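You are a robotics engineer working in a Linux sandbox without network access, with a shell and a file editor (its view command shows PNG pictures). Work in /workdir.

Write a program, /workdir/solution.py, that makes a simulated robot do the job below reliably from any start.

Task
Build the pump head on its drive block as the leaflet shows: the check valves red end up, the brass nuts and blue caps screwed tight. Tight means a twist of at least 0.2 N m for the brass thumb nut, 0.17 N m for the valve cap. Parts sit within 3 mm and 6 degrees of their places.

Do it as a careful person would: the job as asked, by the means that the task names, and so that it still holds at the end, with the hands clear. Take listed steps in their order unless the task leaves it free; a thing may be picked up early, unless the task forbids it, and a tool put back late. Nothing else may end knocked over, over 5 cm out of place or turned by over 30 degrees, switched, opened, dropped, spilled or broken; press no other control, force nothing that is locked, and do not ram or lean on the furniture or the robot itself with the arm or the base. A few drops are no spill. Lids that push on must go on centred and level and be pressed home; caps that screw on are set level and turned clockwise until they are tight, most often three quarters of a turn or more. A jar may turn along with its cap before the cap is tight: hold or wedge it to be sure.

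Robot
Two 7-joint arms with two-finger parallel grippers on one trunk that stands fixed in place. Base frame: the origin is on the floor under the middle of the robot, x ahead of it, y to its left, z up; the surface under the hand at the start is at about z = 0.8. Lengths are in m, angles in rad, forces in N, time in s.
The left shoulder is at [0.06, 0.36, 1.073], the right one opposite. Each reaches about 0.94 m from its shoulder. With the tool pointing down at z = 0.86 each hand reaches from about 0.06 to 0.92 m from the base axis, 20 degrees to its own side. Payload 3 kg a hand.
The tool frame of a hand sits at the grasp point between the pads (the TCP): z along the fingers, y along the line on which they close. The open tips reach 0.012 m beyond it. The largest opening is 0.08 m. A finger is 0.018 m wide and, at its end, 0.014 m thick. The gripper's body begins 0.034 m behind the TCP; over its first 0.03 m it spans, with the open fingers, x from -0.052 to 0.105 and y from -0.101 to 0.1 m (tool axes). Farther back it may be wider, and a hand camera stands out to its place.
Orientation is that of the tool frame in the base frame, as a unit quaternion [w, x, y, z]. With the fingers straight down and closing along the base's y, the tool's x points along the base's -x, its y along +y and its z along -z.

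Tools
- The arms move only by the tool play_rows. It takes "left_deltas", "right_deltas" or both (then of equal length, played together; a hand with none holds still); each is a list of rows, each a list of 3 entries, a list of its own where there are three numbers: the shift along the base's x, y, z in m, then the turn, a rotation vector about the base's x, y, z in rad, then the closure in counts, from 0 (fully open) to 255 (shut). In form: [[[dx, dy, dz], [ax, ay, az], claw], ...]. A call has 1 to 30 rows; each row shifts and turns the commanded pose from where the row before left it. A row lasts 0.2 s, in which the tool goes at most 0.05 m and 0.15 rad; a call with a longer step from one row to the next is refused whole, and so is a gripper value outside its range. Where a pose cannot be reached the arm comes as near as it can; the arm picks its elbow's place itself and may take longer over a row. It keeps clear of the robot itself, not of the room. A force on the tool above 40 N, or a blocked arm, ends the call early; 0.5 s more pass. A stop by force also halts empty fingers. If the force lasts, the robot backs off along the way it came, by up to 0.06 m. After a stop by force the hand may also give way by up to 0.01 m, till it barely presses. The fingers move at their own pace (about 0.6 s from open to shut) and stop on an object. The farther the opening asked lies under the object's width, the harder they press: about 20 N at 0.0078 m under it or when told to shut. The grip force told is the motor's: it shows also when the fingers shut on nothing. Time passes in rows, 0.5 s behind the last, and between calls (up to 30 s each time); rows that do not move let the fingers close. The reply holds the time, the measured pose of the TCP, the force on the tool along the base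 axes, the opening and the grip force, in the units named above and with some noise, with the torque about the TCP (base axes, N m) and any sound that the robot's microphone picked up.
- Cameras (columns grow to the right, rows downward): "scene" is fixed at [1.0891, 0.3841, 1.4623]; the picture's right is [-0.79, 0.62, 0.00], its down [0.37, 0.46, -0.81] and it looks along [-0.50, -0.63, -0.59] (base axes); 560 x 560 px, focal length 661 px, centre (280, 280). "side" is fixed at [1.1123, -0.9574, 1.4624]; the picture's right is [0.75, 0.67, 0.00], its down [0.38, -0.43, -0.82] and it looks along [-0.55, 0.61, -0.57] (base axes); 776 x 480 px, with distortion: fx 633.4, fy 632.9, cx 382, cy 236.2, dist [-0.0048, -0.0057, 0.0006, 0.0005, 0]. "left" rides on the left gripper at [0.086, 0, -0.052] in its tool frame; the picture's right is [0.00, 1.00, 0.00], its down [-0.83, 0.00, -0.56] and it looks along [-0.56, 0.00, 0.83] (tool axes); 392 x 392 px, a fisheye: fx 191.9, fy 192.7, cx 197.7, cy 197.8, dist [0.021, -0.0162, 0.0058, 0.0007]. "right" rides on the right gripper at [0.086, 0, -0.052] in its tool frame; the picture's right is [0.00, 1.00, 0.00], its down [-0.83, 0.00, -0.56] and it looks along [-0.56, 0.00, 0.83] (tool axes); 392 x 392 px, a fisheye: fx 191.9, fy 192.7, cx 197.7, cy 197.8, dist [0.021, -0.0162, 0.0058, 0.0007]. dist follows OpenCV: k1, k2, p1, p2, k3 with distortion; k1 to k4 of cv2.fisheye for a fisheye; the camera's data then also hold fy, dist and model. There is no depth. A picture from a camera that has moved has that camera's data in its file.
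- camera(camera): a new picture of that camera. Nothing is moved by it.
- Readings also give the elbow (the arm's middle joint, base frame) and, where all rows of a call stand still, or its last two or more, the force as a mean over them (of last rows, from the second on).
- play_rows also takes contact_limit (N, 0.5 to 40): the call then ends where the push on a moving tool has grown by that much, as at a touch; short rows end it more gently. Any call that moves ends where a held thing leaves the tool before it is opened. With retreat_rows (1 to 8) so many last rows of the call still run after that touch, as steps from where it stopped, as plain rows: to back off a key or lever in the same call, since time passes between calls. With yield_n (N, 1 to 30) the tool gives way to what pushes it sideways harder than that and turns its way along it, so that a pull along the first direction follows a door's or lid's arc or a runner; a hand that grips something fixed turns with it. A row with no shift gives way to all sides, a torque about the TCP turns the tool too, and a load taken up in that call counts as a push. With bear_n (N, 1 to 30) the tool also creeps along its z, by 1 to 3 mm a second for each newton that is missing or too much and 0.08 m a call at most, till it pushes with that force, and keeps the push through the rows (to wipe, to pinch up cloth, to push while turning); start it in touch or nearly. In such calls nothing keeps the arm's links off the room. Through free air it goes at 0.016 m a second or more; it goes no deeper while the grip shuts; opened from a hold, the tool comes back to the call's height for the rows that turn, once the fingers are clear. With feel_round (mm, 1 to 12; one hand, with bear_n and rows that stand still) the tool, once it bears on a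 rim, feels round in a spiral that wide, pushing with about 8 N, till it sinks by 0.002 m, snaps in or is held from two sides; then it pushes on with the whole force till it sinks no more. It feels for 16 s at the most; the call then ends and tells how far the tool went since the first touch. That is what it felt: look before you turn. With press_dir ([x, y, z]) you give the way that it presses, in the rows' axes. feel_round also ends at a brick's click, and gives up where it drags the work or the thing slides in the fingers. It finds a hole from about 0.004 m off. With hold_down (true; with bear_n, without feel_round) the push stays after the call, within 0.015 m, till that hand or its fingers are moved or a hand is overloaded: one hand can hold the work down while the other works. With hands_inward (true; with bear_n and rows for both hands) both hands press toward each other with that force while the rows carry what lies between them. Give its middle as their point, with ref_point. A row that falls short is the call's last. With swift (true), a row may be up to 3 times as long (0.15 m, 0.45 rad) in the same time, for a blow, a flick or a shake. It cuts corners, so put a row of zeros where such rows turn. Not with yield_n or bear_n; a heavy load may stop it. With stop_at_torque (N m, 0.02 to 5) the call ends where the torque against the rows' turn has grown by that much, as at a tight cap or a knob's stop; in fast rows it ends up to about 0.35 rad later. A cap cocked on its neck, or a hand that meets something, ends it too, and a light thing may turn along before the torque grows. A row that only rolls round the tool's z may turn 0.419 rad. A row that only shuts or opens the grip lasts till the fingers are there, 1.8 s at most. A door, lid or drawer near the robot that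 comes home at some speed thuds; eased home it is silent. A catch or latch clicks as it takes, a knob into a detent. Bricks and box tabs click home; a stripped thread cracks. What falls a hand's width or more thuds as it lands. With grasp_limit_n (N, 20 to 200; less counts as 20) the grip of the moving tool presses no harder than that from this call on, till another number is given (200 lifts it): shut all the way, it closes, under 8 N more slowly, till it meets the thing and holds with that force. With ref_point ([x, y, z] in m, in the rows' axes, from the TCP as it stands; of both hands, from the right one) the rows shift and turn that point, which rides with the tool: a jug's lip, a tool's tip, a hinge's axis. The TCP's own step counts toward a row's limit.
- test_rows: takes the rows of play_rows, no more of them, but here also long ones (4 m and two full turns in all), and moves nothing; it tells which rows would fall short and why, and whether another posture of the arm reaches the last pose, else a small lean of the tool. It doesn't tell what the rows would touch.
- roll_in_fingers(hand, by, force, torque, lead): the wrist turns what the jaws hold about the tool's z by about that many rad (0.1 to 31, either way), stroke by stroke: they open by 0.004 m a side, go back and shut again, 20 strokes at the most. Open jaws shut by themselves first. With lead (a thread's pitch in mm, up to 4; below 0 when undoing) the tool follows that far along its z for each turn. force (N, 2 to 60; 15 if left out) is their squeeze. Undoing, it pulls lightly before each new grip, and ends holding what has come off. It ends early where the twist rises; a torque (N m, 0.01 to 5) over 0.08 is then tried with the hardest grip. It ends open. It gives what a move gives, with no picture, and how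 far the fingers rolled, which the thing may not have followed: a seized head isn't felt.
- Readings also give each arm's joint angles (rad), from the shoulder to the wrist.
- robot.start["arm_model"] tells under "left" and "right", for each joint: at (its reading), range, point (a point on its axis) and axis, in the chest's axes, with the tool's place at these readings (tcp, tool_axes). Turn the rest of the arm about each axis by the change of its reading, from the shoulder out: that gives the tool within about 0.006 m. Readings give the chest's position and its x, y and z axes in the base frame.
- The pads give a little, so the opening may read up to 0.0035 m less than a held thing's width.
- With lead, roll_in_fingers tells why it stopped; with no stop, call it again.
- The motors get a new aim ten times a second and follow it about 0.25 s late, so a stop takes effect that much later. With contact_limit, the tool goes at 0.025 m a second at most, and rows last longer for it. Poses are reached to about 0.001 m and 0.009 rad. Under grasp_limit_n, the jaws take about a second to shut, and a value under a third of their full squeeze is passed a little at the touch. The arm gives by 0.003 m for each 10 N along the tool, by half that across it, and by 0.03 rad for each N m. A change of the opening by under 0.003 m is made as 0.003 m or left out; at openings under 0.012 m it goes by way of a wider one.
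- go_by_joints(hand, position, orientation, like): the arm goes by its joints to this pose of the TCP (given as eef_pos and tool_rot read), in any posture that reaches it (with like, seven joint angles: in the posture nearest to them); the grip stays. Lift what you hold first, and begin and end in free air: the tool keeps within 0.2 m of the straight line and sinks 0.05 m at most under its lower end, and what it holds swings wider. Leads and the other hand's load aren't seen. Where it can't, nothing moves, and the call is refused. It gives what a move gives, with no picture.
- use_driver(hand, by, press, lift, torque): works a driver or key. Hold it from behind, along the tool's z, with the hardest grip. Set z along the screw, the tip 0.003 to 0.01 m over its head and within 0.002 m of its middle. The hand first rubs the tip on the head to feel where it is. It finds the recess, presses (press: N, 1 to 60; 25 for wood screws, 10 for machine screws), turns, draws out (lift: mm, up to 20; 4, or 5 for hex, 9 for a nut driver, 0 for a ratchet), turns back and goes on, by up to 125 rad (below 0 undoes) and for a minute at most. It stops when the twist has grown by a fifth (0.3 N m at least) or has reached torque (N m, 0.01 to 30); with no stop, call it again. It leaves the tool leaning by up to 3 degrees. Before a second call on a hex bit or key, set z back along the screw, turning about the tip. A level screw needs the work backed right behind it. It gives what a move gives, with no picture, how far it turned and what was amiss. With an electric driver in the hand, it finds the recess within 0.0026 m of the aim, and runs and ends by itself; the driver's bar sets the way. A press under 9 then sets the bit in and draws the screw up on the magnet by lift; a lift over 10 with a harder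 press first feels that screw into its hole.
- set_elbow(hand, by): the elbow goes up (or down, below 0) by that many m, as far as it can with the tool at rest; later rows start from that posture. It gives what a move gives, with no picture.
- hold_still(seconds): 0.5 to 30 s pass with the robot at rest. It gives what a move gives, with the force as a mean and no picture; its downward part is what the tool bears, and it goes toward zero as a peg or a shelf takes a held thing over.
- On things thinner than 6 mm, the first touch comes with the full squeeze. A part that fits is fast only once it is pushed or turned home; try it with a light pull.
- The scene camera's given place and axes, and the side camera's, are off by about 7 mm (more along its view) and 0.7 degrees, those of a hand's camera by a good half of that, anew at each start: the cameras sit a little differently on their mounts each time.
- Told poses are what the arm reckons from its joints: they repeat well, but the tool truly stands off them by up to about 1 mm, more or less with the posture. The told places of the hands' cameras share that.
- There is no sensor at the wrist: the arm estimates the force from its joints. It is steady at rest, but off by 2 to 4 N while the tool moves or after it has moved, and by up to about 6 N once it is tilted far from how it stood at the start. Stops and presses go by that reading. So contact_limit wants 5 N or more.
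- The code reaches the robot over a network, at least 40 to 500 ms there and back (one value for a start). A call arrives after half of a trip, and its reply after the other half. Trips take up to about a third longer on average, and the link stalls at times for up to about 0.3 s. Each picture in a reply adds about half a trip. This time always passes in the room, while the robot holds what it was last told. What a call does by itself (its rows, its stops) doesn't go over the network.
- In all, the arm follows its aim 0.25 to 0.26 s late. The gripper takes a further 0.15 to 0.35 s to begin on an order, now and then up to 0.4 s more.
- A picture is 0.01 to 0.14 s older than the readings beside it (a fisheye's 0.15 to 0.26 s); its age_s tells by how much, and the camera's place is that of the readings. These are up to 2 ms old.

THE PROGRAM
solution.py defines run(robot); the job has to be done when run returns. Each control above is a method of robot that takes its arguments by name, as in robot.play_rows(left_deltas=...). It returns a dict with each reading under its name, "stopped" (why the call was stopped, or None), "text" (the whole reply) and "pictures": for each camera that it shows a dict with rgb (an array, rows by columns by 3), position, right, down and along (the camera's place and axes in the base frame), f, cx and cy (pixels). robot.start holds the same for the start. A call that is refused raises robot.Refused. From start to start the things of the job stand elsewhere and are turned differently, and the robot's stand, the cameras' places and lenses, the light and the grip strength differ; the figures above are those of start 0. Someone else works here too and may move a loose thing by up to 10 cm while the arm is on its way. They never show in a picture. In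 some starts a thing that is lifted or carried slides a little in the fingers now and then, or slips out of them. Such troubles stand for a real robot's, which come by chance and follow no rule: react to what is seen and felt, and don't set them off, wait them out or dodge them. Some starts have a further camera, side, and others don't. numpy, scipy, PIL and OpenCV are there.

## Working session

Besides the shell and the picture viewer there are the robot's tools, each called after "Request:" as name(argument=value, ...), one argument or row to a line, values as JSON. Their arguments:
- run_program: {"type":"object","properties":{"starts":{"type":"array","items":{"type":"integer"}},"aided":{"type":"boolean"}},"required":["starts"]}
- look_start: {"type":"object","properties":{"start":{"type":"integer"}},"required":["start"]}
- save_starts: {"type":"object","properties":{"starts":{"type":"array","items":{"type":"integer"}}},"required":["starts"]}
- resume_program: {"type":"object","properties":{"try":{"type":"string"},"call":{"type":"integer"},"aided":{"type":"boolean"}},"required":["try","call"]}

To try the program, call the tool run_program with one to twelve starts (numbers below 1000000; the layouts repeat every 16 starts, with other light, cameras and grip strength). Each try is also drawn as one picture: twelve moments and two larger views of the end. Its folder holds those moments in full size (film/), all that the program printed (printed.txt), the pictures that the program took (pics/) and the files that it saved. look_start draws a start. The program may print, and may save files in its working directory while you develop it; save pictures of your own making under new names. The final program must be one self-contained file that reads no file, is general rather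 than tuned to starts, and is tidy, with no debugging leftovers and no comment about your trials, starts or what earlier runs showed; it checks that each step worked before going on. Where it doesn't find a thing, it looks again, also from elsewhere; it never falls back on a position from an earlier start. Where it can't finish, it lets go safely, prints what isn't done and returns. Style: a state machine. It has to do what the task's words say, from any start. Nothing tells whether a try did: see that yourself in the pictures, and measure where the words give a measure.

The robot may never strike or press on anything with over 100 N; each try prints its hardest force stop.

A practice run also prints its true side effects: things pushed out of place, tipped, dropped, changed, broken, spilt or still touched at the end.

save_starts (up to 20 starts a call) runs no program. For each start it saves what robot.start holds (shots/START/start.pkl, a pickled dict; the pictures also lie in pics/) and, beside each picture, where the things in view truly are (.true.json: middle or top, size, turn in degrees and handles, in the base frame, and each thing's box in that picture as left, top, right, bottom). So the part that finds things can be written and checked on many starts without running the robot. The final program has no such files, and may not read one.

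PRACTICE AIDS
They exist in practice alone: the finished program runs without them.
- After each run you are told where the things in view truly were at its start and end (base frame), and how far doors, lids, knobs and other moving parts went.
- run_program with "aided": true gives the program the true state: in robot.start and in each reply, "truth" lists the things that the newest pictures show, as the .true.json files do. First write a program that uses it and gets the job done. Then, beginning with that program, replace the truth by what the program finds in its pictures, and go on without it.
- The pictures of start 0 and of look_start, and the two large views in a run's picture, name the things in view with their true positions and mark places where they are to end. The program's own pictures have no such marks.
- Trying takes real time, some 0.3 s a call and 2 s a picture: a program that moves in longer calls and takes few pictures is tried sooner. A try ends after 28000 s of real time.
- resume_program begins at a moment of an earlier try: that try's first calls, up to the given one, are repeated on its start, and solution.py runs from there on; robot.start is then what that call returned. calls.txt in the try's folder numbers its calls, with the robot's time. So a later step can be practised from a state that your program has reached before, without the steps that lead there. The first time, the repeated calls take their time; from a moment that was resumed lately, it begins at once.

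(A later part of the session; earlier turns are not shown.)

```bash
cd /workdir && cat src/35_scene* src/40_arm*
```

```text
# ---------------------------------------------------------------------------- what is known

STOCK = {PISTON_HOLDER: 1, VALVE_HOLDER: 1, PLATE: 1, HEAD: 1, CAP: 2, NUT: 2, LINK: 1, SEAL: 2,
         VALVE: 2, PISTON: 2}
POCKETS = {PISTON: (PISTON_HOLDER, (-0.075, -0.03, 0.03, 0.075)),
           VALVE: (VALVE_HOLDER, (-0.02, 0.02))}
POCKET_FLOOR = 0.006
FLAT_ON_BENCH = np.array([0.01, 0.01, 0.00001, 0.0001, 0.0001, 0.2])
CLOSE_UP = np.array([0.003, 0.003, 0.0005, 0.002, 0.002, 0.05])
SEEN = 0.42  # the rating from which a thing counts as seen
NOTHING = np.zeros((0, 3))


def overlap(a, b):
    """Whether the middle of one thing lies over the other."""
    return any(box_gap(apply(inverse(two.pose), np.append(one.middle[:2], two.middle[2])),
                       two.shape.low, two.shape.high) < 0.004 for one, two in ((a, b), (b, a)))


def around(point, distance):
    return point[:2] - distance, point[:2] + distance


def find_leaflet(views, area):
    finds = ranked(Find(support(thing, best_views(thing, views, [])), thing)
                   for _, thing in spot(LEAFLET, Chart(views, *area), 5, reach=10))
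    note("leaflet", finds)
    if not finds or finds[0].merit < 0.55:
        raise Trouble("the leaflet is not to be seen")
    return finds[0].thing


class Scene:
    """The things that have been found, with their poses."""

    def __init__(self):
        self.things = []

    def all_of(self, shape):
        return [thing for thing in self.things if thing.shape is shape]

    @property
    def block(self):
        return self.all_of(BLOCK)[0]

    @property
    def leaflet(self):
        return self.all_of(LEAFLET)[0]

    def missing(self):
        return [shape for shape in STOCK if len(self.all_of(shape)) < STOCK[shape]]

    def others(self, *things):
        return [thing for thing in self.things if thing not in things]

    def cloud(self, *but):
        return np.vstack([NOTHING] + [thing.cloud() for thing in self.others(*but)])

    def move(self, thing, pose):
        """Notes a new pose.  The fitted parts go along with the block."""
        for part in self.things:
            if part.fitted and thing.shape is BLOCK:
                part.pose = pose @ inverse(thing.pose) @ part.pose
        thing.pose = pose

    def measure(self, thing, views, spread=CLOSE_UP):
        """Refines a thing's pose.  Tells whether the views show it there."""
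        shifts = [0 * UP] + [0.004 * way for way in heading(np.arange(6)) if spread[0] > 0.002]
        merit, found = ranked(try_guess(thing.shape, nudged(thing.pose, shift), views, self.others(thing), spread, 5.0)
                              for shift in shifts)[0]
        note("measure", thing, found, merit, views)
        if merit > SEEN:
            self.move(thing, levelled(found, thing.pose))
        return merit > SEEN

    def calibrate(self, block, views):
        """Corrects the cameras' mounts on the block.  Tells whether the views then agree."""
        before = {view.mount: view.mount.error for view in views}
        trial = Thing(BLOCK, upright(*block.pose[:2, 3], BENCH, yaw_of(block.pose)))
        for reach in (9, 4):
            fit([trial], views, FLAT_ON_BENCH, reach, self.others(block), calibrate=True)
        merit = rating(trial, views, self.others(block))
        note("calibrate", merit, trial, views)
        if merit > SEEN:
            self.move(block, trial.pose)
        else:
            for mount, error in before.items():
                mount.correct(error - mount.error)
        return merit > SEEN

    def find_landmarks(self, views):
        """Finds the block and the leaflet, and roughly calibrates the cameras."""
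        self.things = []
        finds = ranked(spot(BLOCK, Chart(views, *WORK_AREA), 3, reach=8))
        block = next((thing for _, thing in finds if self.calibrate(thing, views)), None)
        if block is None:
            raise Trouble("the drive block is not to be seen")
        self.things = [block, find_leaflet(views, WORK_AREA)]

    def follow_block(self, views):
        """Finds the block again, near where it was."""
        block, before = self.block, self.block.pose
        finds = ranked(spot(BLOCK, Chart(views, *around(block.middle, 0.25)), 3, reach=6))
        note("block", finds)
        for _, found in finds:
            turned = found.pose[:3, 0] @ before[:3, 0] < 0
            self.move(block, found.pose @ upright(0, 0, 0, math.pi * turned))
            if self.measure(block, views):
                return
        self.move(block, before)

    def check_stock(self, views, area, held=None):
        """Follows the block if it has been moved, and forgets loose things that are gone."""
        for thing in self.others(held, self.leaflet):
            within = (area[0] < thing.middle[:2]).all() and (thing.middle[:2] < area[1]).all()
            if thing.fitted or not within or not best_views(thing, views, self.things):
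                continue
            if self.measure(thing, views):
                continue
            if thing.shape is BLOCK:
                self.follow_block(views)
            else:
                self.things.remove(thing)

    def in_pockets(self, shape, views):
        holder, pockets = POCKETS.get(shape, (None, ()))
        for thing, x in itertools.product(self.all_of(holder), pockets):
            guess = thing.pose @ frame((x, 0, POCKET_FLOOR))
            merit, found = try_guess(shape, guess, views, self.things, CLOSE_UP)
            yield Find(merit, Thing(shape, levelled(found, guess)))

    def take_stock(self, views, area):
        """Looks in the views for what is missing, the larger things first."""
        chart = Chart(views, *area, [self.block, self.leaflet])
        for shape in self.missing():
            finds = [find for find in spot(shape, chart, STOCK[shape] + 5)
                     if not any(overlap(find.thing, thing) for thing in self.things)]
            finds = ranked([*finds, *self.in_pockets(shape, views)])
            note("stock", shape, finds)
            for merit, found in finds:
                known = self.all_of(shape)
                if merit > SEEN and len(known) < STOCK[shape] and not any(
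                        overlap(found, thing) for thing in known):
                    self.things.append(found)

# ---------------------------------------------------------------------------- the arms

FULL_OPENING = 0.08
UPPER_ARM, FOREARM, ELBOW_SET = 0.3266, 0.3928, 0.0825
WRIST_BACK, WRIST_ASIDE = 0.207, 0.088
LINK_RADIUS, ELBOW_RADIUS = 0.058, 0.088
HAND_BOXES = [(np.array(low), np.array(high)) for low, high in (
    ((-0.023, -0.102, -0.055), (0.023, 0.102, -0.034)),  # palm
    ((-0.032, -0.102, -0.155), (0.032, 0.102, -0.055)),  # body
    ((-0.053, -0.019, -0.083), (-0.03, 0.019, -0.045)),  # box at the back
    ((0.068, -0.016, -0.083), (0.106, 0.016, -0.046)),  # camera
    ((0.03, -0.008, -0.1), (0.07, 0.008, -0.068)))]  # camera stalk
CARRY_HEIGHT = BENCH + 0.06
HIGH = BENCH + 0.34
STIFFNESS = 3300  # N for each m that the arm gives along the tool


def pose_of(stance):
    """The tool's pose for a stance: x, y, z, the heading of its camera side, lean and roll.

    The fingers lean toward the camera side, about the line on which they close.
    """
    pose = frame(stance[:3])
    pose[:3, :3] = Rotation.from_euler("ZYX", stance[3:] * [1, -1, 1] + [0, 0, math.pi]).as_matrix()
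    return pose


def stance_of(pose):
    yaw, pitch, roll = Rotation.from_matrix(pose[:3, :3]).as_euler("ZYX")
    return np.append(pose[:3, 3], [yaw, -pitch, wrap(roll - math.pi)])


def stance_at(point, yaw, lean=0.0, roll=0.0):
    return np.append(point, [yaw, lean, roll])


def stance_with_eye(eye, yaw, lean):
    return stance_at(eye - apply(pose_of(stance_at((0, 0, 0), yaw, lean)), CAMERA_AT), yaw, lean)


def raised(stance, by):
    return stance + [0, 0, by, 0, 0, 0]


def backed(stance, by):
    """The stance drawn back along the fingers."""
    return np.append(apply(pose_of(stance), (0, 0, -by)), stance[3:])


def between(a, b, shift=0.04, turn=0.14):
    """Evenly spaced stances from just after a up to b."""
    yaw, lean, roll = np.abs(b - a)[3:]
    count = max(1, math.ceil(norm(b[:3] - a[:3]) / shift), math.ceil(math.hypot(yaw + roll, lean) / turn))
    return [a + (b - a) * (i + 1) / count for i in range(count)]


def box_gap(points, low, high):
    beyond = np.maximum(low - points, points - high)
    return norm(np.maximum(beyond, 0)) + np.minimum(beyond.max(-1), 0)


def line_gap(points, a, b):
    along = np.clip((points - a) @ (b - a) / ((b - a) @ (b - a)), 0, 1)
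    return norm(points - a - along[:, None] * (b - a))


class Arm:
    """One arm: its reach, its room to move, its moves, its grip and its camera."""

    def __init__(self, robot, side, readings):
        self.robot, self.side, self.readings = robot, side, readings
        model = robot.start["arm_model"][side]
        self.shoulder = np.add(robot.start["chest position"], model["point"][0])
        self.outward = math.copysign(1, self.shoulder[1])
        sign = math.copysign(1, np.dot(model["axis"][6], model["tool_axes"][2]))
        self.roll_range = sorted(sign * limit for limit in model["range"][6])
        self.mount = Mount()
        self.aim = self.pose
        self.claw = 0
        self.held, self.hold = None, None

    # Readings

    def reading(self, name):
        return self.readings[f"{self.side}_{name}"]

    @property
    def pose(self):
        turn = Rotation.from_quat(np.roll(self.reading("tool_rot"), -1))
        return frame(self.reading("eef_pos"), turn.as_rotvec())

    @property
    def stance(self):
        return stance_of(self.aim)

    @property
    def opening(self):
        return self.reading("grip_width")

    @property
    def grips(self):
        """Whether the fingers press on something between them."""
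        return self.opening > 0.002 and self.reading("gripper_force") > 5

    @property
    def push(self):
        """The force with which the tool bears down."""
        return self.reading("force")[2]

    def call(self, control, **arguments):
        reply = getattr(self.robot, control)(**arguments)
        self.readings.update(reply)
        if self.held:
            self.held.pose = self.pose @ self.hold
        return reply

    def look(self):
        picture = self.call("camera", camera=self.side)["pictures"][self.side]
        return View(picture, self.mount, self.pose, self.opening)

    def viewpoint(self, target, cloud, yaw, lean, slant, distance, yaw_cost=0.5):
        """The clear stance nearest to a wish: to see `target` from so far, at such a slant."""
        grid = grid_of(yaw + np.arange(-12, 12) * math.tau / 24, {lean, -0.25, 0.0, 0.3, 0.6},
                       {slant, -0.6, -0.3, 0.0, 0.3, 0.6, 0.9}, distance * np.array([1, 1.2, 1.5, 1.9, 2.4]))
        off_centre = grid[:, 2] + grid[:, 1] - CAMERA_SLANT
        grid = grid[(off_centre > -0.68) & (off_centre < 0.35)]
        cost = np.abs(grid - [yaw, lean, slant, distance]) @ [yaw_cost, 1.0, 1.0, 1.5 / distance]
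        for yaw, lean, slant, distance in grid[np.argsort(cost)]:
            eye = target + distance * (math.sin(slant) * heading(yaw) + math.cos(slant) * UP)
            if norm(eye - self.shoulder) < 1.0:
                stance = stance_with_eye(eye, yaw, lean)
                if self.can_take(stance, cloud, 0.085):
                    return stance
        return None

    # Reach and room

    def posture(self, pose):
        """Wrist, elbow, stretch to spare and the wrist's angle to spare, with the elbow up."""
        axis = pose[:3, 2]
        hub = pose[:3, 3] - WRIST_BACK * axis
        inward = back = unit(self.shoulder - hub)
        for _ in range(3):
            aside = back + 0.6 * inward
            aside = unit(aside - (aside @ axis) * axis)
            wrist = hub + WRIST_ASIDE * aside
            span = math.dist(wrist, self.shoulder)
            ahead = (wrist - self.shoulder) / span
            above = unit(UP - ahead[2] * ahead)
            out = (span ** 2 + UPPER_ARM ** 2 - FOREARM ** 2) / (2 * span)
            elbow = self.shoulder + out * ahead + math.sqrt(max(UPPER_ARM ** 2 - out ** 2, 0)) * above
            back = unit(elbow + ELBOW_SET * above - wrist)
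        low, high = self.roll_range
        roll = math.atan2(-aside @ pose[:3, 1], aside @ pose[:3, 0])
        bend = math.atan2(back @ aside, -back @ axis)
        return (wrist, elbow, min(UPPER_ARM + FOREARM - span, span - 0.24),
                min((high - low) / 2 - abs(wrap(roll - (high + low) / 2)), bend + 0.3))

    def easy_yaw(self, point):
        """The heading of the camera side with which the wrist is in the middle of its range."""
        return bearing(point, self.shoulder) - sum(self.roll_range) / 2

    def turn_to(self, yaw):
        """How far the upright tool has to turn to a heading, the way round that the wrist allows."""
        easy = self.easy_yaw(self.stance[:3])
        return wrap(yaw - easy) - wrap(self.stance[3] - easy)

    def spare_reach(self, stance):
        """How much farther the arm could stretch here; below 0 where it can't take the stance."""
        _, _, stretch, angle = self.posture(pose_of(stance))
        return stretch if angle > 0.12 else -1.0

    def room(self, stance, cloud, opening, load=True):
        """The least gap from the arm (and its load) to a cloud of points, and to the bench."""
        pose = pose_of(stance)
        low, high = np.array(HAND_BOXES + finger_boxes(opening)).transpose(1, 0, 2)
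        floor = pose[2, 3] + np.minimum(low * pose[2, :3], high * pose[2, :3]).sum(1).min() - BENCH
        local = (cloud - pose[:3, 3]) @ pose[:3, :3]
        local = local[box_gap(local, low.min(0), high.max(0)) < (0.07 if self.held else 0.02)]
        gaps = [box_gap(local[:, None], low, high).min(initial=0.02)]
        if self.held and load:
            shape, inside = self.held.shape, apply(inverse(self.hold), local)
            gaps.append(box_gap(inside, shape.low, shape.high).min(initial=0.03) - 0.01)
        wrist, elbow, _, _ = self.posture(pose)
        tall = cloud[cloud[:, 2] > min(wrist[2], pose[2, 3] - 0.15 * pose[2, 2]) - 0.1]
        cheek = wrist - self.outward * 0.09 * unit(np.cross(pose[:3, 2], wrist - pose[:3, 3]))
        for a, b in ((apply(pose, (0, 0, -0.15)), apply(pose, (0, 0, -0.24))),
                     (wrist, cheek), (cheek, elbow), ((wrist + elbow) / 2, elbow)):
            gaps.append(line_gap(tall, a, b).min(initial=1.0) - LINK_RADIUS)
        across = 0.05 * unit(np.cross(UP, elbow - self.shoulder))
        for a, b in ((elbow - across, elbow + across), (self.shoulder + 0.12 * UP, elbow)):
            gaps.append(line_gap(tall, a, b).min(initial=1.0) - ELBOW_RADIUS)
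        return min(gaps), floor

    def can_take(self, stance, cloud, over_bench=0.012):
        if self.spare_reach(stance) < 0.004:
            return False
        gap, floor = self.room(stance, cloud, self.opening)
        return gap > 0.012 and floor > over_bench

    def holding(self, part, hold, width):
        """A stand-in for this arm with a part in its fingers, to plan with."""
        arm = copy.copy(self)
        arm.readings = {**self.readings, f"{self.side}_grip_width": width}
        arm.held, arm.hold = part, hold
        return arm

    def lowest_point(self, stance):
        """The height of the finger tips, or of the load's underside."""
        tips = stance[2] - 0.015
        if not self.held:
            return tips
        return min(tips, apply(pose_of(stance) @ self.hold, self.held.shape.cloud)[:, 2].min())

    # Moves

    def rows(self, stances):
        poses = [self.aim] + [pose_of(stance) for stance in stances]
        return {f"{self.side}_deltas": [
            [(b[:3, 3] - a[:3, 3]).tolist(), turn_between(a, b).tolist(), self.claw]
            for a, b in zip(poses, poses[1:])]}

    def play(self, stances, **options):
        """Plays rows through the stances.  Returns why the robot stopped early, or None."""
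        for first in range(0, len(stances), 30):
            batch = stances[first:first + 30]
            reply = self.call("play_rows", **self.rows(batch), **options)
            if reply["stopped"] or "out of reach" in reply["text"]:
                self.aim = self.pose
                return reply["stopped"] or "out of reach"
            self.aim = pose_of(batch[-1])
        return None

    def glide(self, stances):
        """Goes through stances in free air, and comes to rest at the last."""
        for _ in range(3):
            stop = self.play(stances + stances[-1:] * 2)
            if stop:
                raise Trouble(f"the {self.side} arm did not get through ({stop})")
            if norm(self.pose[:3, 3] - stances[-1][:3]) < 0.002:
                return
            self.aim = self.pose
            stances = self.line_to(stances[-1])
        raise Trouble(f"the {self.side} arm fell short")

    def line_to(self, goal, step=0.02):
        start = self.stance
        return between(start, np.append(goal[:3], start[3:] + wrap(goal[3:] - start[3:])), step)

    def lifted(self, stance, height):
        """The stance raised to carry its load over the bench, and on to a height if in reach."""
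        stance = raised(stance, max(0.0, CARRY_HEIGHT - self.lowest_point(stance)))
        while stance[2] < height and self.spare_reach(raised(stance, 0.01)) > 0.002:
            stance = raised(stance, 0.01)
        return stance

    def routes(self, start, goal):
        """Ways to a goal, the plainest first: up, across (perhaps by a further point) and down."""
        turn = wrap(goal[3] - start[3])
        middle = (start[:2] + goal[:2]) / 2
        inward = unit(self.shoulder[:2] - middle)
        detours = [middle + inward * a + inward[::-1] * [b, -b] for a, b in (
            (0, 0), (0.1, 0), (-0.1, 0), (0.1, 0.15), (0.1, -0.15), (-0.15, 0.15), (-0.15, -0.15))]
        for height in BENCH + np.array([0, 0.1, 0.13, 0.16, 0.2, 0.25, 0.3, 0.35, 0.4]):
            ends = [(self.lifted(start, height), self.lifted(end, height), end) for end in (
                goal + [0, 0, 0, start[3] + by - goal[3], 0, 0]
                for by in (turn, turn - math.copysign(math.tau, turn)))]
            yield from ends
            if height > BENCH + 0.15:
                for (first, last, end), detour, share in itertools.product(ends, detours, (1, 0, 0.5)):
                    turned = (first + share * (last - first))[3:]
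                    yield first, np.concatenate([detour, [height], turned]), last, end

    def clear_ways(self, start, goal, cloud, most=None):
        """The routes to a goal that are within reach and clear of the cloud, row by row."""
        for first, *further, end in itertools.islice(self.routes(start, goal), most):
            legs = zip([first] + further, further)
            across = [first] + [s for a, b in legs for s in between(a, b, 0.02, 0.1)]
            upward = between(start, first, 0.02)[1:] + between(across[-1], end, 0.02)
            if (all(self.spare_reach(s) > 0.001 for s in across + upward)
                    and all(min(self.room(s, cloud, self.opening)) > 0.01 for s in across)
                    and all(self.room(s, cloud, self.opening, False)[0] > 0 for s in upward)):
                corners, way = [start, first] + further + [end], []
                for a, b in zip(corners, corners[1:]):
                    if norm(b - a) > 1e-4:
                        way += between(a, b, 0.04 if norm((b - a)[:2]) > 1e-4 else 0.025) + [b]
                yield way or [end]

    def try_travel(self, goal, cloud):
        """Goes to a stance by a clear way.  Tells whether there was one."""
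        for way in itertools.islice(self.clear_ways(self.stance, goal, cloud), 12):
            if "every row is in reach" in self.robot.test_rows(**self.rows(thinned(np.array(way), 30)))["text"]:
                self.glide(way)
                sag = self.posture(self.pose)[1][2] - self.reading("elbow")[2]
                if sag > 0.04:
                    self.call("set_elbow", hand=self.side, by=float(sag))
                return True
        return False

    def travel(self, goal, cloud):
        if not self.try_travel(goal, cloud):
            raise Trouble(f"the {self.side} arm has no clear way")

    def settle(self, goal):
        """Trims the pose in free air.  The arm ignores tiny steps, so each goes by a small hop."""
        target = pose_of(goal)
        self.play(self.line_to(goal))
        for _ in range(3):
            miss, twist = self.pose[:3, 3] - goal[:3], turn_between(target, self.pose)
            if norm(miss * [1, 1, 0.4]) < 0.0005 and norm(twist * [0.5, 0.5, 1]) < 0.004:
                return
            self.aim = nudged(target, 0.7 * miss, 0.7 * twist)
            self.play([goal + [0, 0, 0.003, 0.02, 0, 0], goal])

    def feel_toward(self, goal, step=0.004, limit=7):
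        """Goes straight to a stance close by, till it touches.  Returns how far it fell short."""
        short = norm(self.pose[:3, 3] - goal[:3])
        for attempt in range(4):
            stop = self.play(self.line_to(goal, step), contact_limit=limit)
            before, short = short, norm(self.pose[:3, 3] - goal[:3])
            if not stop or short < 0.0015 or (attempt and short > before - 0.001):
                break
            step = 0.002
        return short

    def feel_round(self):
        """Bears down lightly and feels for the hole under the load."""
        stop = self.play([self.stance] * 3, bear_n=8, press_dir=[0, 0, -1], feel_round=3)
        self.aim = self.pose if stop else nudged(self.pose, -UP * max(0.0, self.push) / STIFFNESS)

    def press(self, force):
        """Goes down step by step till it bears with about that force."""
        for _ in range(10):
            missing = min(force - self.push, 12)
            if missing < 2.5:
                return
            if self.play([raised(self.stance, -missing / STIFFNESS)]):
                break
        raise Trouble(f"the {self.side} hand could not press as it should")

    def rise(self, by):
        self.glide(between(self.stance, raised(self.stance, by), 0.015))

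    def roll_by(self, angle, lift=0.0, step=0.35, **options):
        """Turns the upright tool on the spot.  Tells whether a twist stopped it."""
        stop = self.play(between(self.stance, self.stance + [0, 0, lift, angle, 0, 0], turn=step), **options)
        if stop and not options:
            raise Trouble(f"the {self.side} wrist did not get round ({stop})")
        return bool(stop) and "torque" in stop

    def roll_to(self, goal):
        """Turns the empty hand on the spot and then shifts it a little, to a stance."""
        self.roll_by(self.turn_to(goal[3]))
        if norm(self.pose[:3, 3] - self.aim[:3, 3]) > 0.0012:
            self.aim = self.pose
        self.play(self.line_to(goal, 0.01))

    def open_to(self, opening):
        self.claw = int(np.clip(round(255 * (1 - opening / FULL_OPENING)), 0, 255))
        self.play([self.stance])

    def open_wide(self, cloud):
        """Opens the fingers all the way, at a height where they have the room."""
        if self.claw:
            by = next((by for by in np.arange(0, 0.2, 0.01)
                       if self.room(raised(self.stance, by), cloud, FULL_OPENING)[0] > 0.005), 0.2)
            if by:
                self.rise(by)
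            self.open_to(FULL_OPENING)

    def release(self, opening):
        self.held = None
        self.open_to(opening)
```

```bash
cd /workdir && cat src/50_plan*; sed -n 1,300p src/60_job*
```

```text
# ---------------------------------------------------------------------------- planning

# How each kind of part is gripped and fitted, in the leaflet's order.  `width` lies between the
# pads and `grip` is the height of the grasp point over the part's foot.  The finger tips can
# press on it at the height `top`, standing `tips` apart.  `places` lie along the block, on the
# `base` part.  The foot meets the base at the height `entry`, slides in as far as `stop` and
# ends at `seat`; a threaded part gets there along its `pitch`, and has to take a `twist`.
Fitting = namedtuple("Fitting", "shape width grip top tips places base entry stop seat pitch twist",
                     defaults=(0, 0))
BORES, STUDS = (-BORE_X, BORE_X), (-STUD_X, STUD_X)
FITTINGS = (
    Fitting(PISTON, 0.0138, 0.037, 0.066, 0.0, BORES, BLOCK, 0.05, 0.036, 0.026),
    Fitting(PLATE, 0.032, 0.022, 0.018, 0.013, (0,), BLOCK, 0.105, 0.0525, 0.05),
    Fitting(SEAL, 0.0138, 0.0138, 0.0088, 0.008, BORES, PLATE, 0.092, 0.069, 0.068),
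    Fitting(HEAD, 0.032, 0.022, 0.028, 0.013, (0,), BLOCK, 0.105, 0.068, 0.068),
    Fitting(NUT, 0.0256, 0.016, 0.017, 0.016, STUDS, BLOCK, 0.105, 0.1018, 0.096, 0.001, 0.2),
    Fitting(VALVE, 0.0098, 0.026, 0.024, 0.0, BORES, HEAD, 0.11, 0.098, 0.096),
    Fitting(CAP, 0.0226, 0.024, 0.026, 0.013, BORES, HEAD, 0.12, 0.1084, 0.104, 0.0015, 0.17),
    Fitting(LINK, 0.063, 0.025, 0.0248, 0.055, (0,), HEAD, 0.13, 0.127, 0.122))
LEANS = (0.0, 0.2, -0.2, 0.35, -0.35, 0.48, -0.48, 0.58, -0.58, 0.7, 0.8)
SLANTS = tuple(itertools.product(LEANS, (0.0, 0.12, -0.12, 0.24, -0.24)))
PLUMB, NEAR_PLUMB = ((0.0, 0.0),), ((0.0, 0.0), (0.2, 0.0), (-0.2, 0.0))
ALL_ROUND = np.arange(24) * math.tau / 24
PLAY = 0.017  # how much wider than a part the fingers open
TURNING_PLAY = 0.007
PAD = 0.007  # how far beyond the grasp point the pads take hold
PLUG_WIDTH = 0.013
PINCH_OPENING = 0.05
STROKE = 3.0  # the most that the wrist turns in one go

Grasp = namedtuple("Grasp", "cost arm stance hold width")


def near(cloud, point, distance):
    return cloud[norm(cloud[:, :2] - point[:2]) < distance]


def turns_of(shape):
    """The turns about its axis that leave a part looking the same."""
    return ALL_ROUND if shape.is_round else np.array([0, math.pi])


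def over_bench(arm, stance, opening):
    """The stance, raised if the hand would otherwise touch the bench."""
    return raised(stance, max(0.0, 0.0018 - arm.room(stance, np.zeros((0, 3)), opening)[1]))


def handles(fitting):
    """Where a part can be gripped: the offset along it, the camera side's heading, and the width."""
    shape, width = fitting.shape, fitting.width
    if shape is LINK:
        return ([(0, yaw + math.pi / 2, width) for yaw in turns_of(shape)]
                + [(x, yaw, PLUG_WIDTH) for x in BORES for yaw in ALL_ROUND])
    offsets = {PLATE: (0, 0.008, -0.008, 0.02, -0.02, 0.035, -0.035), HEAD: (0, 0.006, -0.006)}
    return [(x, yaw, width) for x in offsets.get(shape, (0,)) for yaw in turns_of(shape)]


def grasps(arm, part, fitting, cloud, slants=SLANTS, gap=0.003):
    """The clear ways for an arm to grip a part, the plainest first.

    A grasp that is rolled tips the part as the pads close on it.
    """
    easy = arm.easy_yaw(part.middle) - yaw_of(part.pose)
    for cost, x, yaw, width, lean, roll in sorted(
            (max(lean, -1.5 * lean) + 5 * abs(roll) + 15 * abs(x) + 0.08 * abs(wrap(yaw - easy)),
             x, yaw, width, lean, roll)
            for (x, yaw, width), (lean, roll) in itertools.product(handles(fitting), slants)):
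        point = apply(part.pose, (x, 0, fitting.grip - PAD))
        stance = backed(stance_at(point, yaw + yaw_of(part.pose), lean, roll), PAD)
        if arm.spare_reach(stance) < gap or arm.spare_reach(raised(stance, 0.07)) < gap:
            continue
        stance = over_bench(arm, stance, width + PLAY)
        if all(arm.room(raised(stance, by), cloud, width + PLAY, False)[0] > gap for by in (0, 0.02, 0.04, 0.06)):
            level = nudged(pose_of(stance), turn=-roll * pose_of(stance)[:3, 0],
                           about=apply(pose_of(stance), (0, 0, PAD)))
            yield Grasp(cost, arm, stance, inverse(level) @ part.pose, width)


def placings(arm, shape, hold, pose, cloud, opening, rise, yaw, gap=0.002):
    """The turns about its axis in which a held part can be put at a pose, those near `yaw` first."""
    stances = {turn: stance_of(pose @ upright(0, 0, 0, turn) @ inverse(hold)) for turn in turns_of(shape)}
    for turn in sorted(stances, key=lambda t: abs(wrap(stances[t][3] - yaw))):
        way = [raised(stances[turn], by) for by in (0, rise / 3, rise)]
        if (all(arm.spare_reach(stance) > gap for stance in way)
                and all(arm.room(stance, cloud, opening, False)[0] > gap for stance in way)):
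            yield turn


def side_gap(shape, pose, cloud):
    """The room around a shape that stands on the bench."""
    return box_gap(apply(inverse(pose), cloud) * [1, 1, 0], shape.low, shape.high).min(initial=1.0)


def free_spots(shape, start, builder, cloud):
    """Poses on the bench with room for a part, in the builder's reach, the nearest first."""
    spots = grid_of(np.arange(0.44, 0.84, 0.02), np.arange(-0.6, 0.61, 0.02), [BENCH])
    away = norm((spots - builder.shoulder)[:, :2])
    spots = spots[(away > 0.42) & (away < 0.77)]
    gaps = KDTree(cloud[:, :2]).query(spots[:, :2])[0]
    cost = norm(spots - start[:3, 3]) + 2 * np.maximum(0.07 - gaps, 0)
    turns = (0,) if shape.is_round else np.array([0, 1, -1, 2, -2, 3]) * math.pi / 6
    for spot, gap in zip(spots[np.argsort(cost)], gaps[np.argsort(cost)]):
        for turn in turns if gap > 0.04 else ():
            pose = upright(*spot, yaw_of(start) + turn)
            if side_gap(shape, pose, near(cloud, spot, 0.15)) > 0.025:
                yield pose


def clear_sector(arm, stance, sink, cloud, opening):
    """The headings between which the hand can turn on the spot while it sinks by so much."""
    def clear(yaw):
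        turned = stance_at(stance[:3], yaw)
        return all(arm.spare_reach(s) > 0.001 and arm.room(s, cloud, opening, False)[0] > 0.0015
                   for s in (turned, raised(turned, -sink)))

    low, high = ([stance[3], *itertools.takewhile(clear, stance[3] + sign * ALL_ROUND[1:])][-1]
                 for sign in BOTH)
    easy = stance[3] + wrap(arm.easy_yaw(stance[:3]) - stance[3])
    middle = min(max(easy, low + STROKE / 2), high - STROKE / 2)
    return max(low, middle - STROKE / 2), min(high, middle + STROKE / 2)


def touching(arm, point):
    """The least leaning stance in which the shut finger tips touch a point from above."""
    outward = bearing(arm.shoulder, point)
    for lean in np.arange(0.3, 0.91, 0.05):
        stance = stance_at(point - 0.002 * heading(outward) + 0.015 * UP, outward, lean)
        if min(arm.spare_reach(raised(stance, by)) for by in (-0.004, 0.06)) > 0.002:
            return stance
    return None


def drag_way(arm, part, cloud):
    """The stances that draw a bar toward the arm by its top, so that nothing is in the way."""
    top = apply(part.pose, (0, 0, part.shape.solids[0].high[2]))
    inward = bearing(top, arm.shoulder)
    for length, beyond, turn in grid_of((0.09, 0.07, 0.05), (0.008, 0), (0, 0.3, -0.3, 0.6, -0.6)):
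        shifts = np.linspace(0, length, 10)[:, None] * heading(inward + turn)
        way = [touching(arm, top - beyond * heading(inward) + shift) for shift in shifts]
        if all(stance is not None and arm.room(stance, cloud, 0.0)[0] > 0.004
               and side_gap(part.shape, nudged(part.pose, shift), cloud) > 0.012
               for stance, shift in zip(way, shifts)):
            return way
    raise Trouble(f"the {part.shape.name} cannot be drawn nearer")


def leaflet_track(home, offset):
    """The leaflet's pose when slid outward by so much: square to the bench, along its near edge."""
    share = min(1.0, offset / 0.2)
    askew = wrap(2 * yaw_of(home) - math.pi) / 2
    return nudged(home, (-0.05 * share, math.copysign(offset, home[1, 3]), 0), -share * askew * UP)


def leaflet_way(arm, leaflet, home, offset, cloud):
    """The stances in which a hand that pinches the leaflet's inner edge slides it to an offset."""
    sheet = LEAFLET.solids[0]
    inner = -math.copysign(1, home[1, 0] * home[1, 3])
    offsets = np.linspace(abs(leaflet.pose[1, 3] - home[1, 3]), offset, 21)
    poses = [leaflet.pose] + [leaflet_track(home, by) for by in offsets[1:]]
    for slant, up, flip in grid_of((0.35, 0.5, 0.15), (-0.02, 0.01, -0.05, 0.04, 0.07), (1, -1)):
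        fingers, closing = np.array([-inner * math.cos(slant), -math.sin(slant), 0]), flip * inner * UP
        pinch = frame((inner * (sheet.high[0] - 0.008), up, sheet.low[2] / 2))
        pinch[:3, :3] = np.column_stack([np.cross(closing, fingers), closing, fingers])
        way = [stance_of(pose @ sheet.place @ pinch) for pose in poses]
        if all(arm.spare_reach(stance) > 0.004 and min(arm.room(stance, cloud, PINCH_OPENING)) > 0.012
               for stance in way + [backed(way[0], 0.05), backed(way[-1], 0.05)]):
            return way
    raise Trouble("the leaflet cannot be slid along")

# ---------------------------------------------------------------------------- the job

ON_BLOCK = np.array([0.0006, 0.0006, 0.0004, 0.001, 0.001, 0.007])
SEATED = np.array([0.001, 0.001, 0.003, 0.002, 0.002, 0.01])
IN_HAND = np.array([0.0002, 0.0006, 0.0002, 0.002, 0.004, 0.003])
SLID = np.array([0.0003, 0.0006, 0.002, 0.002, 0.004, 0.003])
SWUNG = np.array([0.0003, 0.0006, 0.002, 0.002, 0.05, 0.003])
BASE_PLAY = 0.0005
OVERHEAD = 0.13
ASIDE = 0.4  # how far the leaflet is slid out of the way
TIPS = 0.012  # how far the finger tips reach beyond the grasp point
MOST_TRIES, MOST_ROUNDS = 14, 6

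# Places of the left camera over the bench (mirrored for the right one), high up and lower down.
HIGH_LOOKS = ((0.45, 0.5, math.pi), (0.45, 0.15, math.pi), (0.72, 0.15, -1.57), (0.72, 0.5, -1.57))
LOW_LOOKS = ((0.48, 0.1), (0.66, 0.1), (0.85, 0.1), (0.85, 0.33), (0.66, 0.33), (0.48, 0.33),
             (0.52, 0.56), (0.78, 0.56))
# Looks at the block: heading against the way out from the shoulder, lean, slant and distance.
BLOCK_LOOKS = ((-1.57, 0, 0.55, 0.17), (3.14, 0, 0.55, 0.17), (3.14, 0.4, 0, 0.17),
               (3.14, -0.3, 0.8, 0.2), (1.57, 0, 0, 0.14), (1.57, 0, 0.55, 0.17))


def find_slide(shape, hold, views):
    """The pose that best explains the views, of a part that may have slid down between the pads.

    A part that is not round may also have swung about them.
    """
    finds = []
    for by, swing in grid_of((0.002, 0.005, 0.008), (0,) if shape.is_round else (-0.12, 0, 0.12)):
        thing = Thing(shape, nudged(hold, -by * hold[:3, 2], (0, swing, 0), PAD * UP))
        fit([thing], views, SLID if shape.is_round else SWUNG, 4)
        finds.append(Find(support(thing, views), thing))
    return ranked(finds)[0]


class Job:
    """The state machine.  Each state is a method that returns the next state."""

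    def __init__(self, robot):
        self.robot = robot
        readings = dict(robot.start)
        self.arms = [Arm(robot, side, readings) for side in ("left", "right")]
        self.arm = self.builder = None
        self.scene = Scene()
        self.survey_views = []
        self.steps = [(fitting, x) for fitting in FITTINGS for x in fitting.places]
        self.fitting = self.x = self.part = self.grasp = self.spot = self.turn = self.facing = None
        self.lost_at = self.leaflet_home = None
        self.offset = np.zeros(3)
        self.gaps = []
        self.tries = 0

    def run(self):
        state = self.survey
        while state:
            try:
                state = state()
            except (Trouble, self.robot.Refused) as trouble:
                print(f"{state.__name__}: {trouble}")
                self.tries += 1
                state = self.recover
            if state and self.tries > MOST_TRIES:
                state = self.finish

    # Where things belong

    def place_at(self, height, turn=0.0):
        """The pose of the present part over its place, with its foot so high on the block."""
        return nudged(self.scene.block.pose @ upright(self.x, 0, height, turn), self.offset)

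    def holding_at(self, pose):
        return stance_of(pose @ inverse(self.arm.hold))

    def foot_height(self):
        return self.part.pose[2, 3] - self.scene.block.pose[2, 3]

    def obstacles(self):
        return self.scene.cloud(*(arm.held for arm in self.arms))

    # Looking

    def nearest_arm(self, point):
        return min(self.arms, key=lambda arm: norm(arm.shoulder - point))

    def use(self, arm):
        """Makes this the working arm, with the other one out of its way."""
        if self.arm not in (arm, None):
            self.park(self.arm)
        self.arm = arm

    def park(self, arm):
        side = math.copysign(0.55, arm.shoulder[1])
        arm.travel(stance_at((0.46, side, HIGH + 0.04), math.pi), self.obstacles())

    def look_at(self, target, yaw=None, lean=0.3, slant=0.0, distance=0.24):
        """A view of a point, from as near to the wish as the arm can get; none if it can't."""
        arm, cloud = self.arm, self.obstacles()
        wish = (arm.stance[3], lean, slant, distance, 0.1) if yaw is None else (yaw, lean, slant, distance)
        stance = arm.viewpoint(target, cloud, *wish)
        return [arm.look()] if stance is not None and arm.try_travel(stance, cloud) else []

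    def views_about(self, stance):
        """Views from both sides of a stance and then from the stance itself, where the arm ends."""
        arm, cloud = self.arm, self.obstacles()
        while min(arm.room(stance, cloud, arm.opening)) < 0.011 and stance[2] < HIGH:
            stance = raised(stance, 0.005)
        ahead, aside = heading(stance[3] + np.array([0, math.pi / 2]))
        views = []
        for a, b, c in ((-0.06, 0.04, 0), (-0.06, -0.04, 0), (-0.06, 0, 0.02), (0, 0.06, 0),
                        (0, -0.06, 0), (0.04, 0.04, 0), (0.04, -0.04, 0), (0, 0, 0.05)):
            other = np.append(stance[:3] + a * ahead + b * aside + c * UP, stance[3:])
            if len(views) < 2 and arm.can_take(other, cloud) and arm.try_travel(other, cloud):
                views.append(self.look())
        arm.travel(stance, cloud)
        return views + [self.look()]

    def look(self):
        """A view from where the arm stands, with a check on any load."""
        view = self.arm.look()
        if self.arm.held:
            self.check_hold(view)
        return view

    def check_hold(self, view):
        """Makes sure that the part is still in the fingers, and follows it if it has slid."""
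        arm = self.arm
        if abs(arm.opening - self.grasp.width) > 0.0035:
            raise Trouble(f"the {self.part.shape.name} is not in the fingers")
        views = [view.in_hand()]
        kept = Thing(self.part.shape, arm.hold)
        fit([kept], views, IN_HAND, reach=3)
        note("hold", kept, views)
        merit, slid = find_slide(self.part.shape, arm.hold, views)
        note("slide", merit, slid, kept, views)
        moved = norm(apply(slid.pose, slid.shape.cloud) - kept.cloud()).max()
        if merit < support(kept, views) + 0.1 or moved < 0.0015:
            return kept.pose
        print(f"the {self.part.shape.name} has slid in the fingers")
        arm.hold = slid.pose
        self.part.pose = arm.pose @ arm.hold
        return slid.pose

    def lose(self, thing):
        print(f"the {thing.shape.name} is not where it was")
        self.lost_at = thing.middle
        self.tries += 1
        return self.search

    # Planning

    def ways_to_fit(self, hold, gap=0.002):
        fitting, builder = self.fitting, self.builder
        return placings(builder, fitting.shape, hold, self.place_at(fitting.stop),
                        self.scene.cloud(self.part), fitting.width + 0.009, OVERHEAD - fitting.stop,
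                        builder.easy_yaw(self.scene.block.middle), gap)

    def direct_grasp(self, part, cloud, slants, gap):
        """The plainest grasp from which the builder can fit the part, or None."""
        for grasp in grasps(self.builder, part, self.fitting, cloud, slants, gap):
            if (grasp.cost < 0.5 and grasp.width == self.fitting.width
                    and next(self.ways_to_fit(grasp.hold), None) is not None):
                return grasp
        return None

    def find_spot(self, arm, start):
        """A pose on the bench where a laden arm can put its part, for the builder to take."""
        shape, cloud = self.fitting.shape, self.scene.cloud(self.part)
        spots = itertools.islice(free_spots(shape, self.part.pose, self.builder, cloud), 400)
        poses = (pose @ upright(0, 0, 0, turn) for pose in spots for turn in itertools.islice(
            placings(arm, shape, arm.hold, pose, cloud, arm.opening + PLAY, 0.07, start[3], 0.008), 1))
        handy = (pose for pose in poses if self.direct_grasp(Thing(shape, pose), cloud, PLUMB, 0.01))
        for pose in itertools.islice(handy, 0, 40, 4):
            if next(arm.clear_ways(start, stance_of(pose @ inverse(arm.hold)), cloud, 12), None):
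                return pose
        return None

    # States: finding the things

    def survey(self):
        """Looks over the bench from high up, for the block and the leaflet."""
        self.arm, self.survey_views = None, []
        for arm in self.arms:
            arm.rise(arm.lifted(arm.stance, HIGH)[2] - arm.stance[2])
            self.park(arm)
        shift = 0.05 * heading(2.4 * self.tries) * bool(self.tries)
        for arm in self.arms:
            self.use(arm)
            side = math.copysign(1, arm.shoulder[1])
            for x, y, yaw in HIGH_LOOKS:
                stance = stance_with_eye(shift + (x, side * y, 0), side * yaw, 0.3)
                if arm.try_travel(raised(stance, HIGH - stance[2]), NOTHING):
                    self.survey_views.append(arm.look())
        self.scene.find_landmarks(self.survey_views)
        return self.calibrate

    def calibrate(self):
        """Looks at the block from all round with each camera."""
        block = self.scene.block
        self.survey_views = []
        for arm in reversed(self.arms):
            self.use(arm)
            top = apply(block.pose, (0, 0, 0.05))
            outward = bearing(arm.shoulder, top)
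            views = [view for yaw, *wish in BLOCK_LOOKS for view in self.look_at(top, outward + yaw, *wish)]
            if len(views) < 3 or not self.scene.calibrate(block, views):
                raise Trouble(f"the {arm.side} camera does not agree with the drive block")
            self.survey_views += views
        self.builder = self.nearest_arm(block.middle)
        return self.sweep

    def sweep(self):
        """Looks over the whole bench from lower down, and takes stock of the parts."""
        views, self.survey_views = self.survey_views, []
        shift = 0.05 * heading(2.4 * self.tries) * bool(self.tries)
        for arm in sorted(self.arms, key=lambda arm: arm is not self.arm):
            self.use(arm)
            arm.open_wide(self.obstacles())
            for x, y in LOW_LOOKS:
                views += self.look_at(shift + (x, math.copysign(y, arm.shoulder[1]), BENCH))
        self.scene.check_stock(views, WORK_AREA)
        self.scene.take_stock(views, WORK_AREA)
        if self.scene.missing() and self.tries < 2:
            self.tries += 1
            return self.sweep
        return self.choose

    def search(self):
        """Looks around the place where something went astray."""
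        centre = np.append(self.lost_at[:2], BENCH)
        if not self.arm.held:
            if norm(centre - self.arm.shoulder) > 0.9:
                self.use(self.nearest_arm(centre))
            self.arm.open_wide(self.obstacles())
        views = self.look_at(centre, distance=0.2)
        for angle in np.arange(4) * math.pi / 2 + 0.8 * self.tries:
            views += self.look_at(centre + 0.08 * heading(angle), distance=0.2)
        self.scene.check_stock(views, around(centre, 0.12), self.arm.held)
        self.scene.take_stock(views, around(centre, 0.2))
        return self.choose

    # States: fetching a part

    def choose(self):
        """Goes on with the present step, or takes up the next."""
        if not self.steps:
            return self.return_leaflet if self.leaflet_offset() > 0.02 else self.finish
        if self.arm.held:
            return self.carry
        if self.part and self.part.fitted:
            return self.inspect
        self.fitting, self.x = self.steps[0]
        if self.loose_parts():
            return self.plan
        print(f"no {self.fitting.shape.name} is known")
        self.tries += 3
        return self.sweep

    def loose_parts(self):
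        """The parts of the present kind that are yet to be fitted, the handiest first."""
        loose = [thing for thing in self.scene.all_of(self.fitting.shape) if not thing.fitted]
        return sorted(loose, key=lambda thing: norm(thing.middle - self.scene.block.middle))

    def plan(self):
        """Finds a grasp from which a part can be fitted, else one to bring it within reach."""
        cloud, self.spot = self.scene.cloud(), None
        for self.part in self.loose_parts():
            self.grasp = self.direct_grasp(self.part, cloud, PLUMB if self.fitting.pitch else NEAR_PLUMB, 0.004)
            if self.grasp:
                return self.approach
        for self.part in self.loose_parts():
            options = [grasp for arm in self.arms
                       for grasp in itertools.islice(grasps(arm, self.part, self.fitting, cloud), 6)]
            for grasp in sorted(options, key=lambda g: g.cost + 0.3 * (g.arm is not self.builder)):
                self.grasp = grasp
                self.spot = self.find_spot(grasp.arm.holding(self.part, grasp.hold, grasp.width), grasp.stance)
                if self.spot is not None:
                    return self.approach
        in_the_way = norm(self.scene.leaflet.middle - self.builder.shoulder) < 0.55
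        return self.move_leaflet if in_the_way and self.leaflet_offset() < ASIDE / 2 else self.drag

    def approach(self):
        """Goes over the part and measures it from close by."""
        self.use(self.grasp.arm)
        self.arm.open_wide(self.obstacles())
        part, before = self.part, self.part.pose
        views = self.views_about(raised(self.grasp.stance, 0.055))
        if not self.scene.measure(part, views):
            return self.lose(part)
        self.grasp = self.grasp._replace(
            stance=stance_of(part.pose @ inverse(before) @ pose_of(self.grasp.stance)))
        return self.pick

    def pick(self):
        """Grips the part and lifts it."""
        arm, part, (_, _, stance, hold, width) = self.arm, self.part, self.grasp
        arm.open_to(width + PLAY)
        arm.glide(arm.line_to(raised(stance, 0.04)))
        if arm.feel_toward(stance, 0.005) > 0.004:
            raise Trouble(f"something is in the way of the {part.shape.name}")
```

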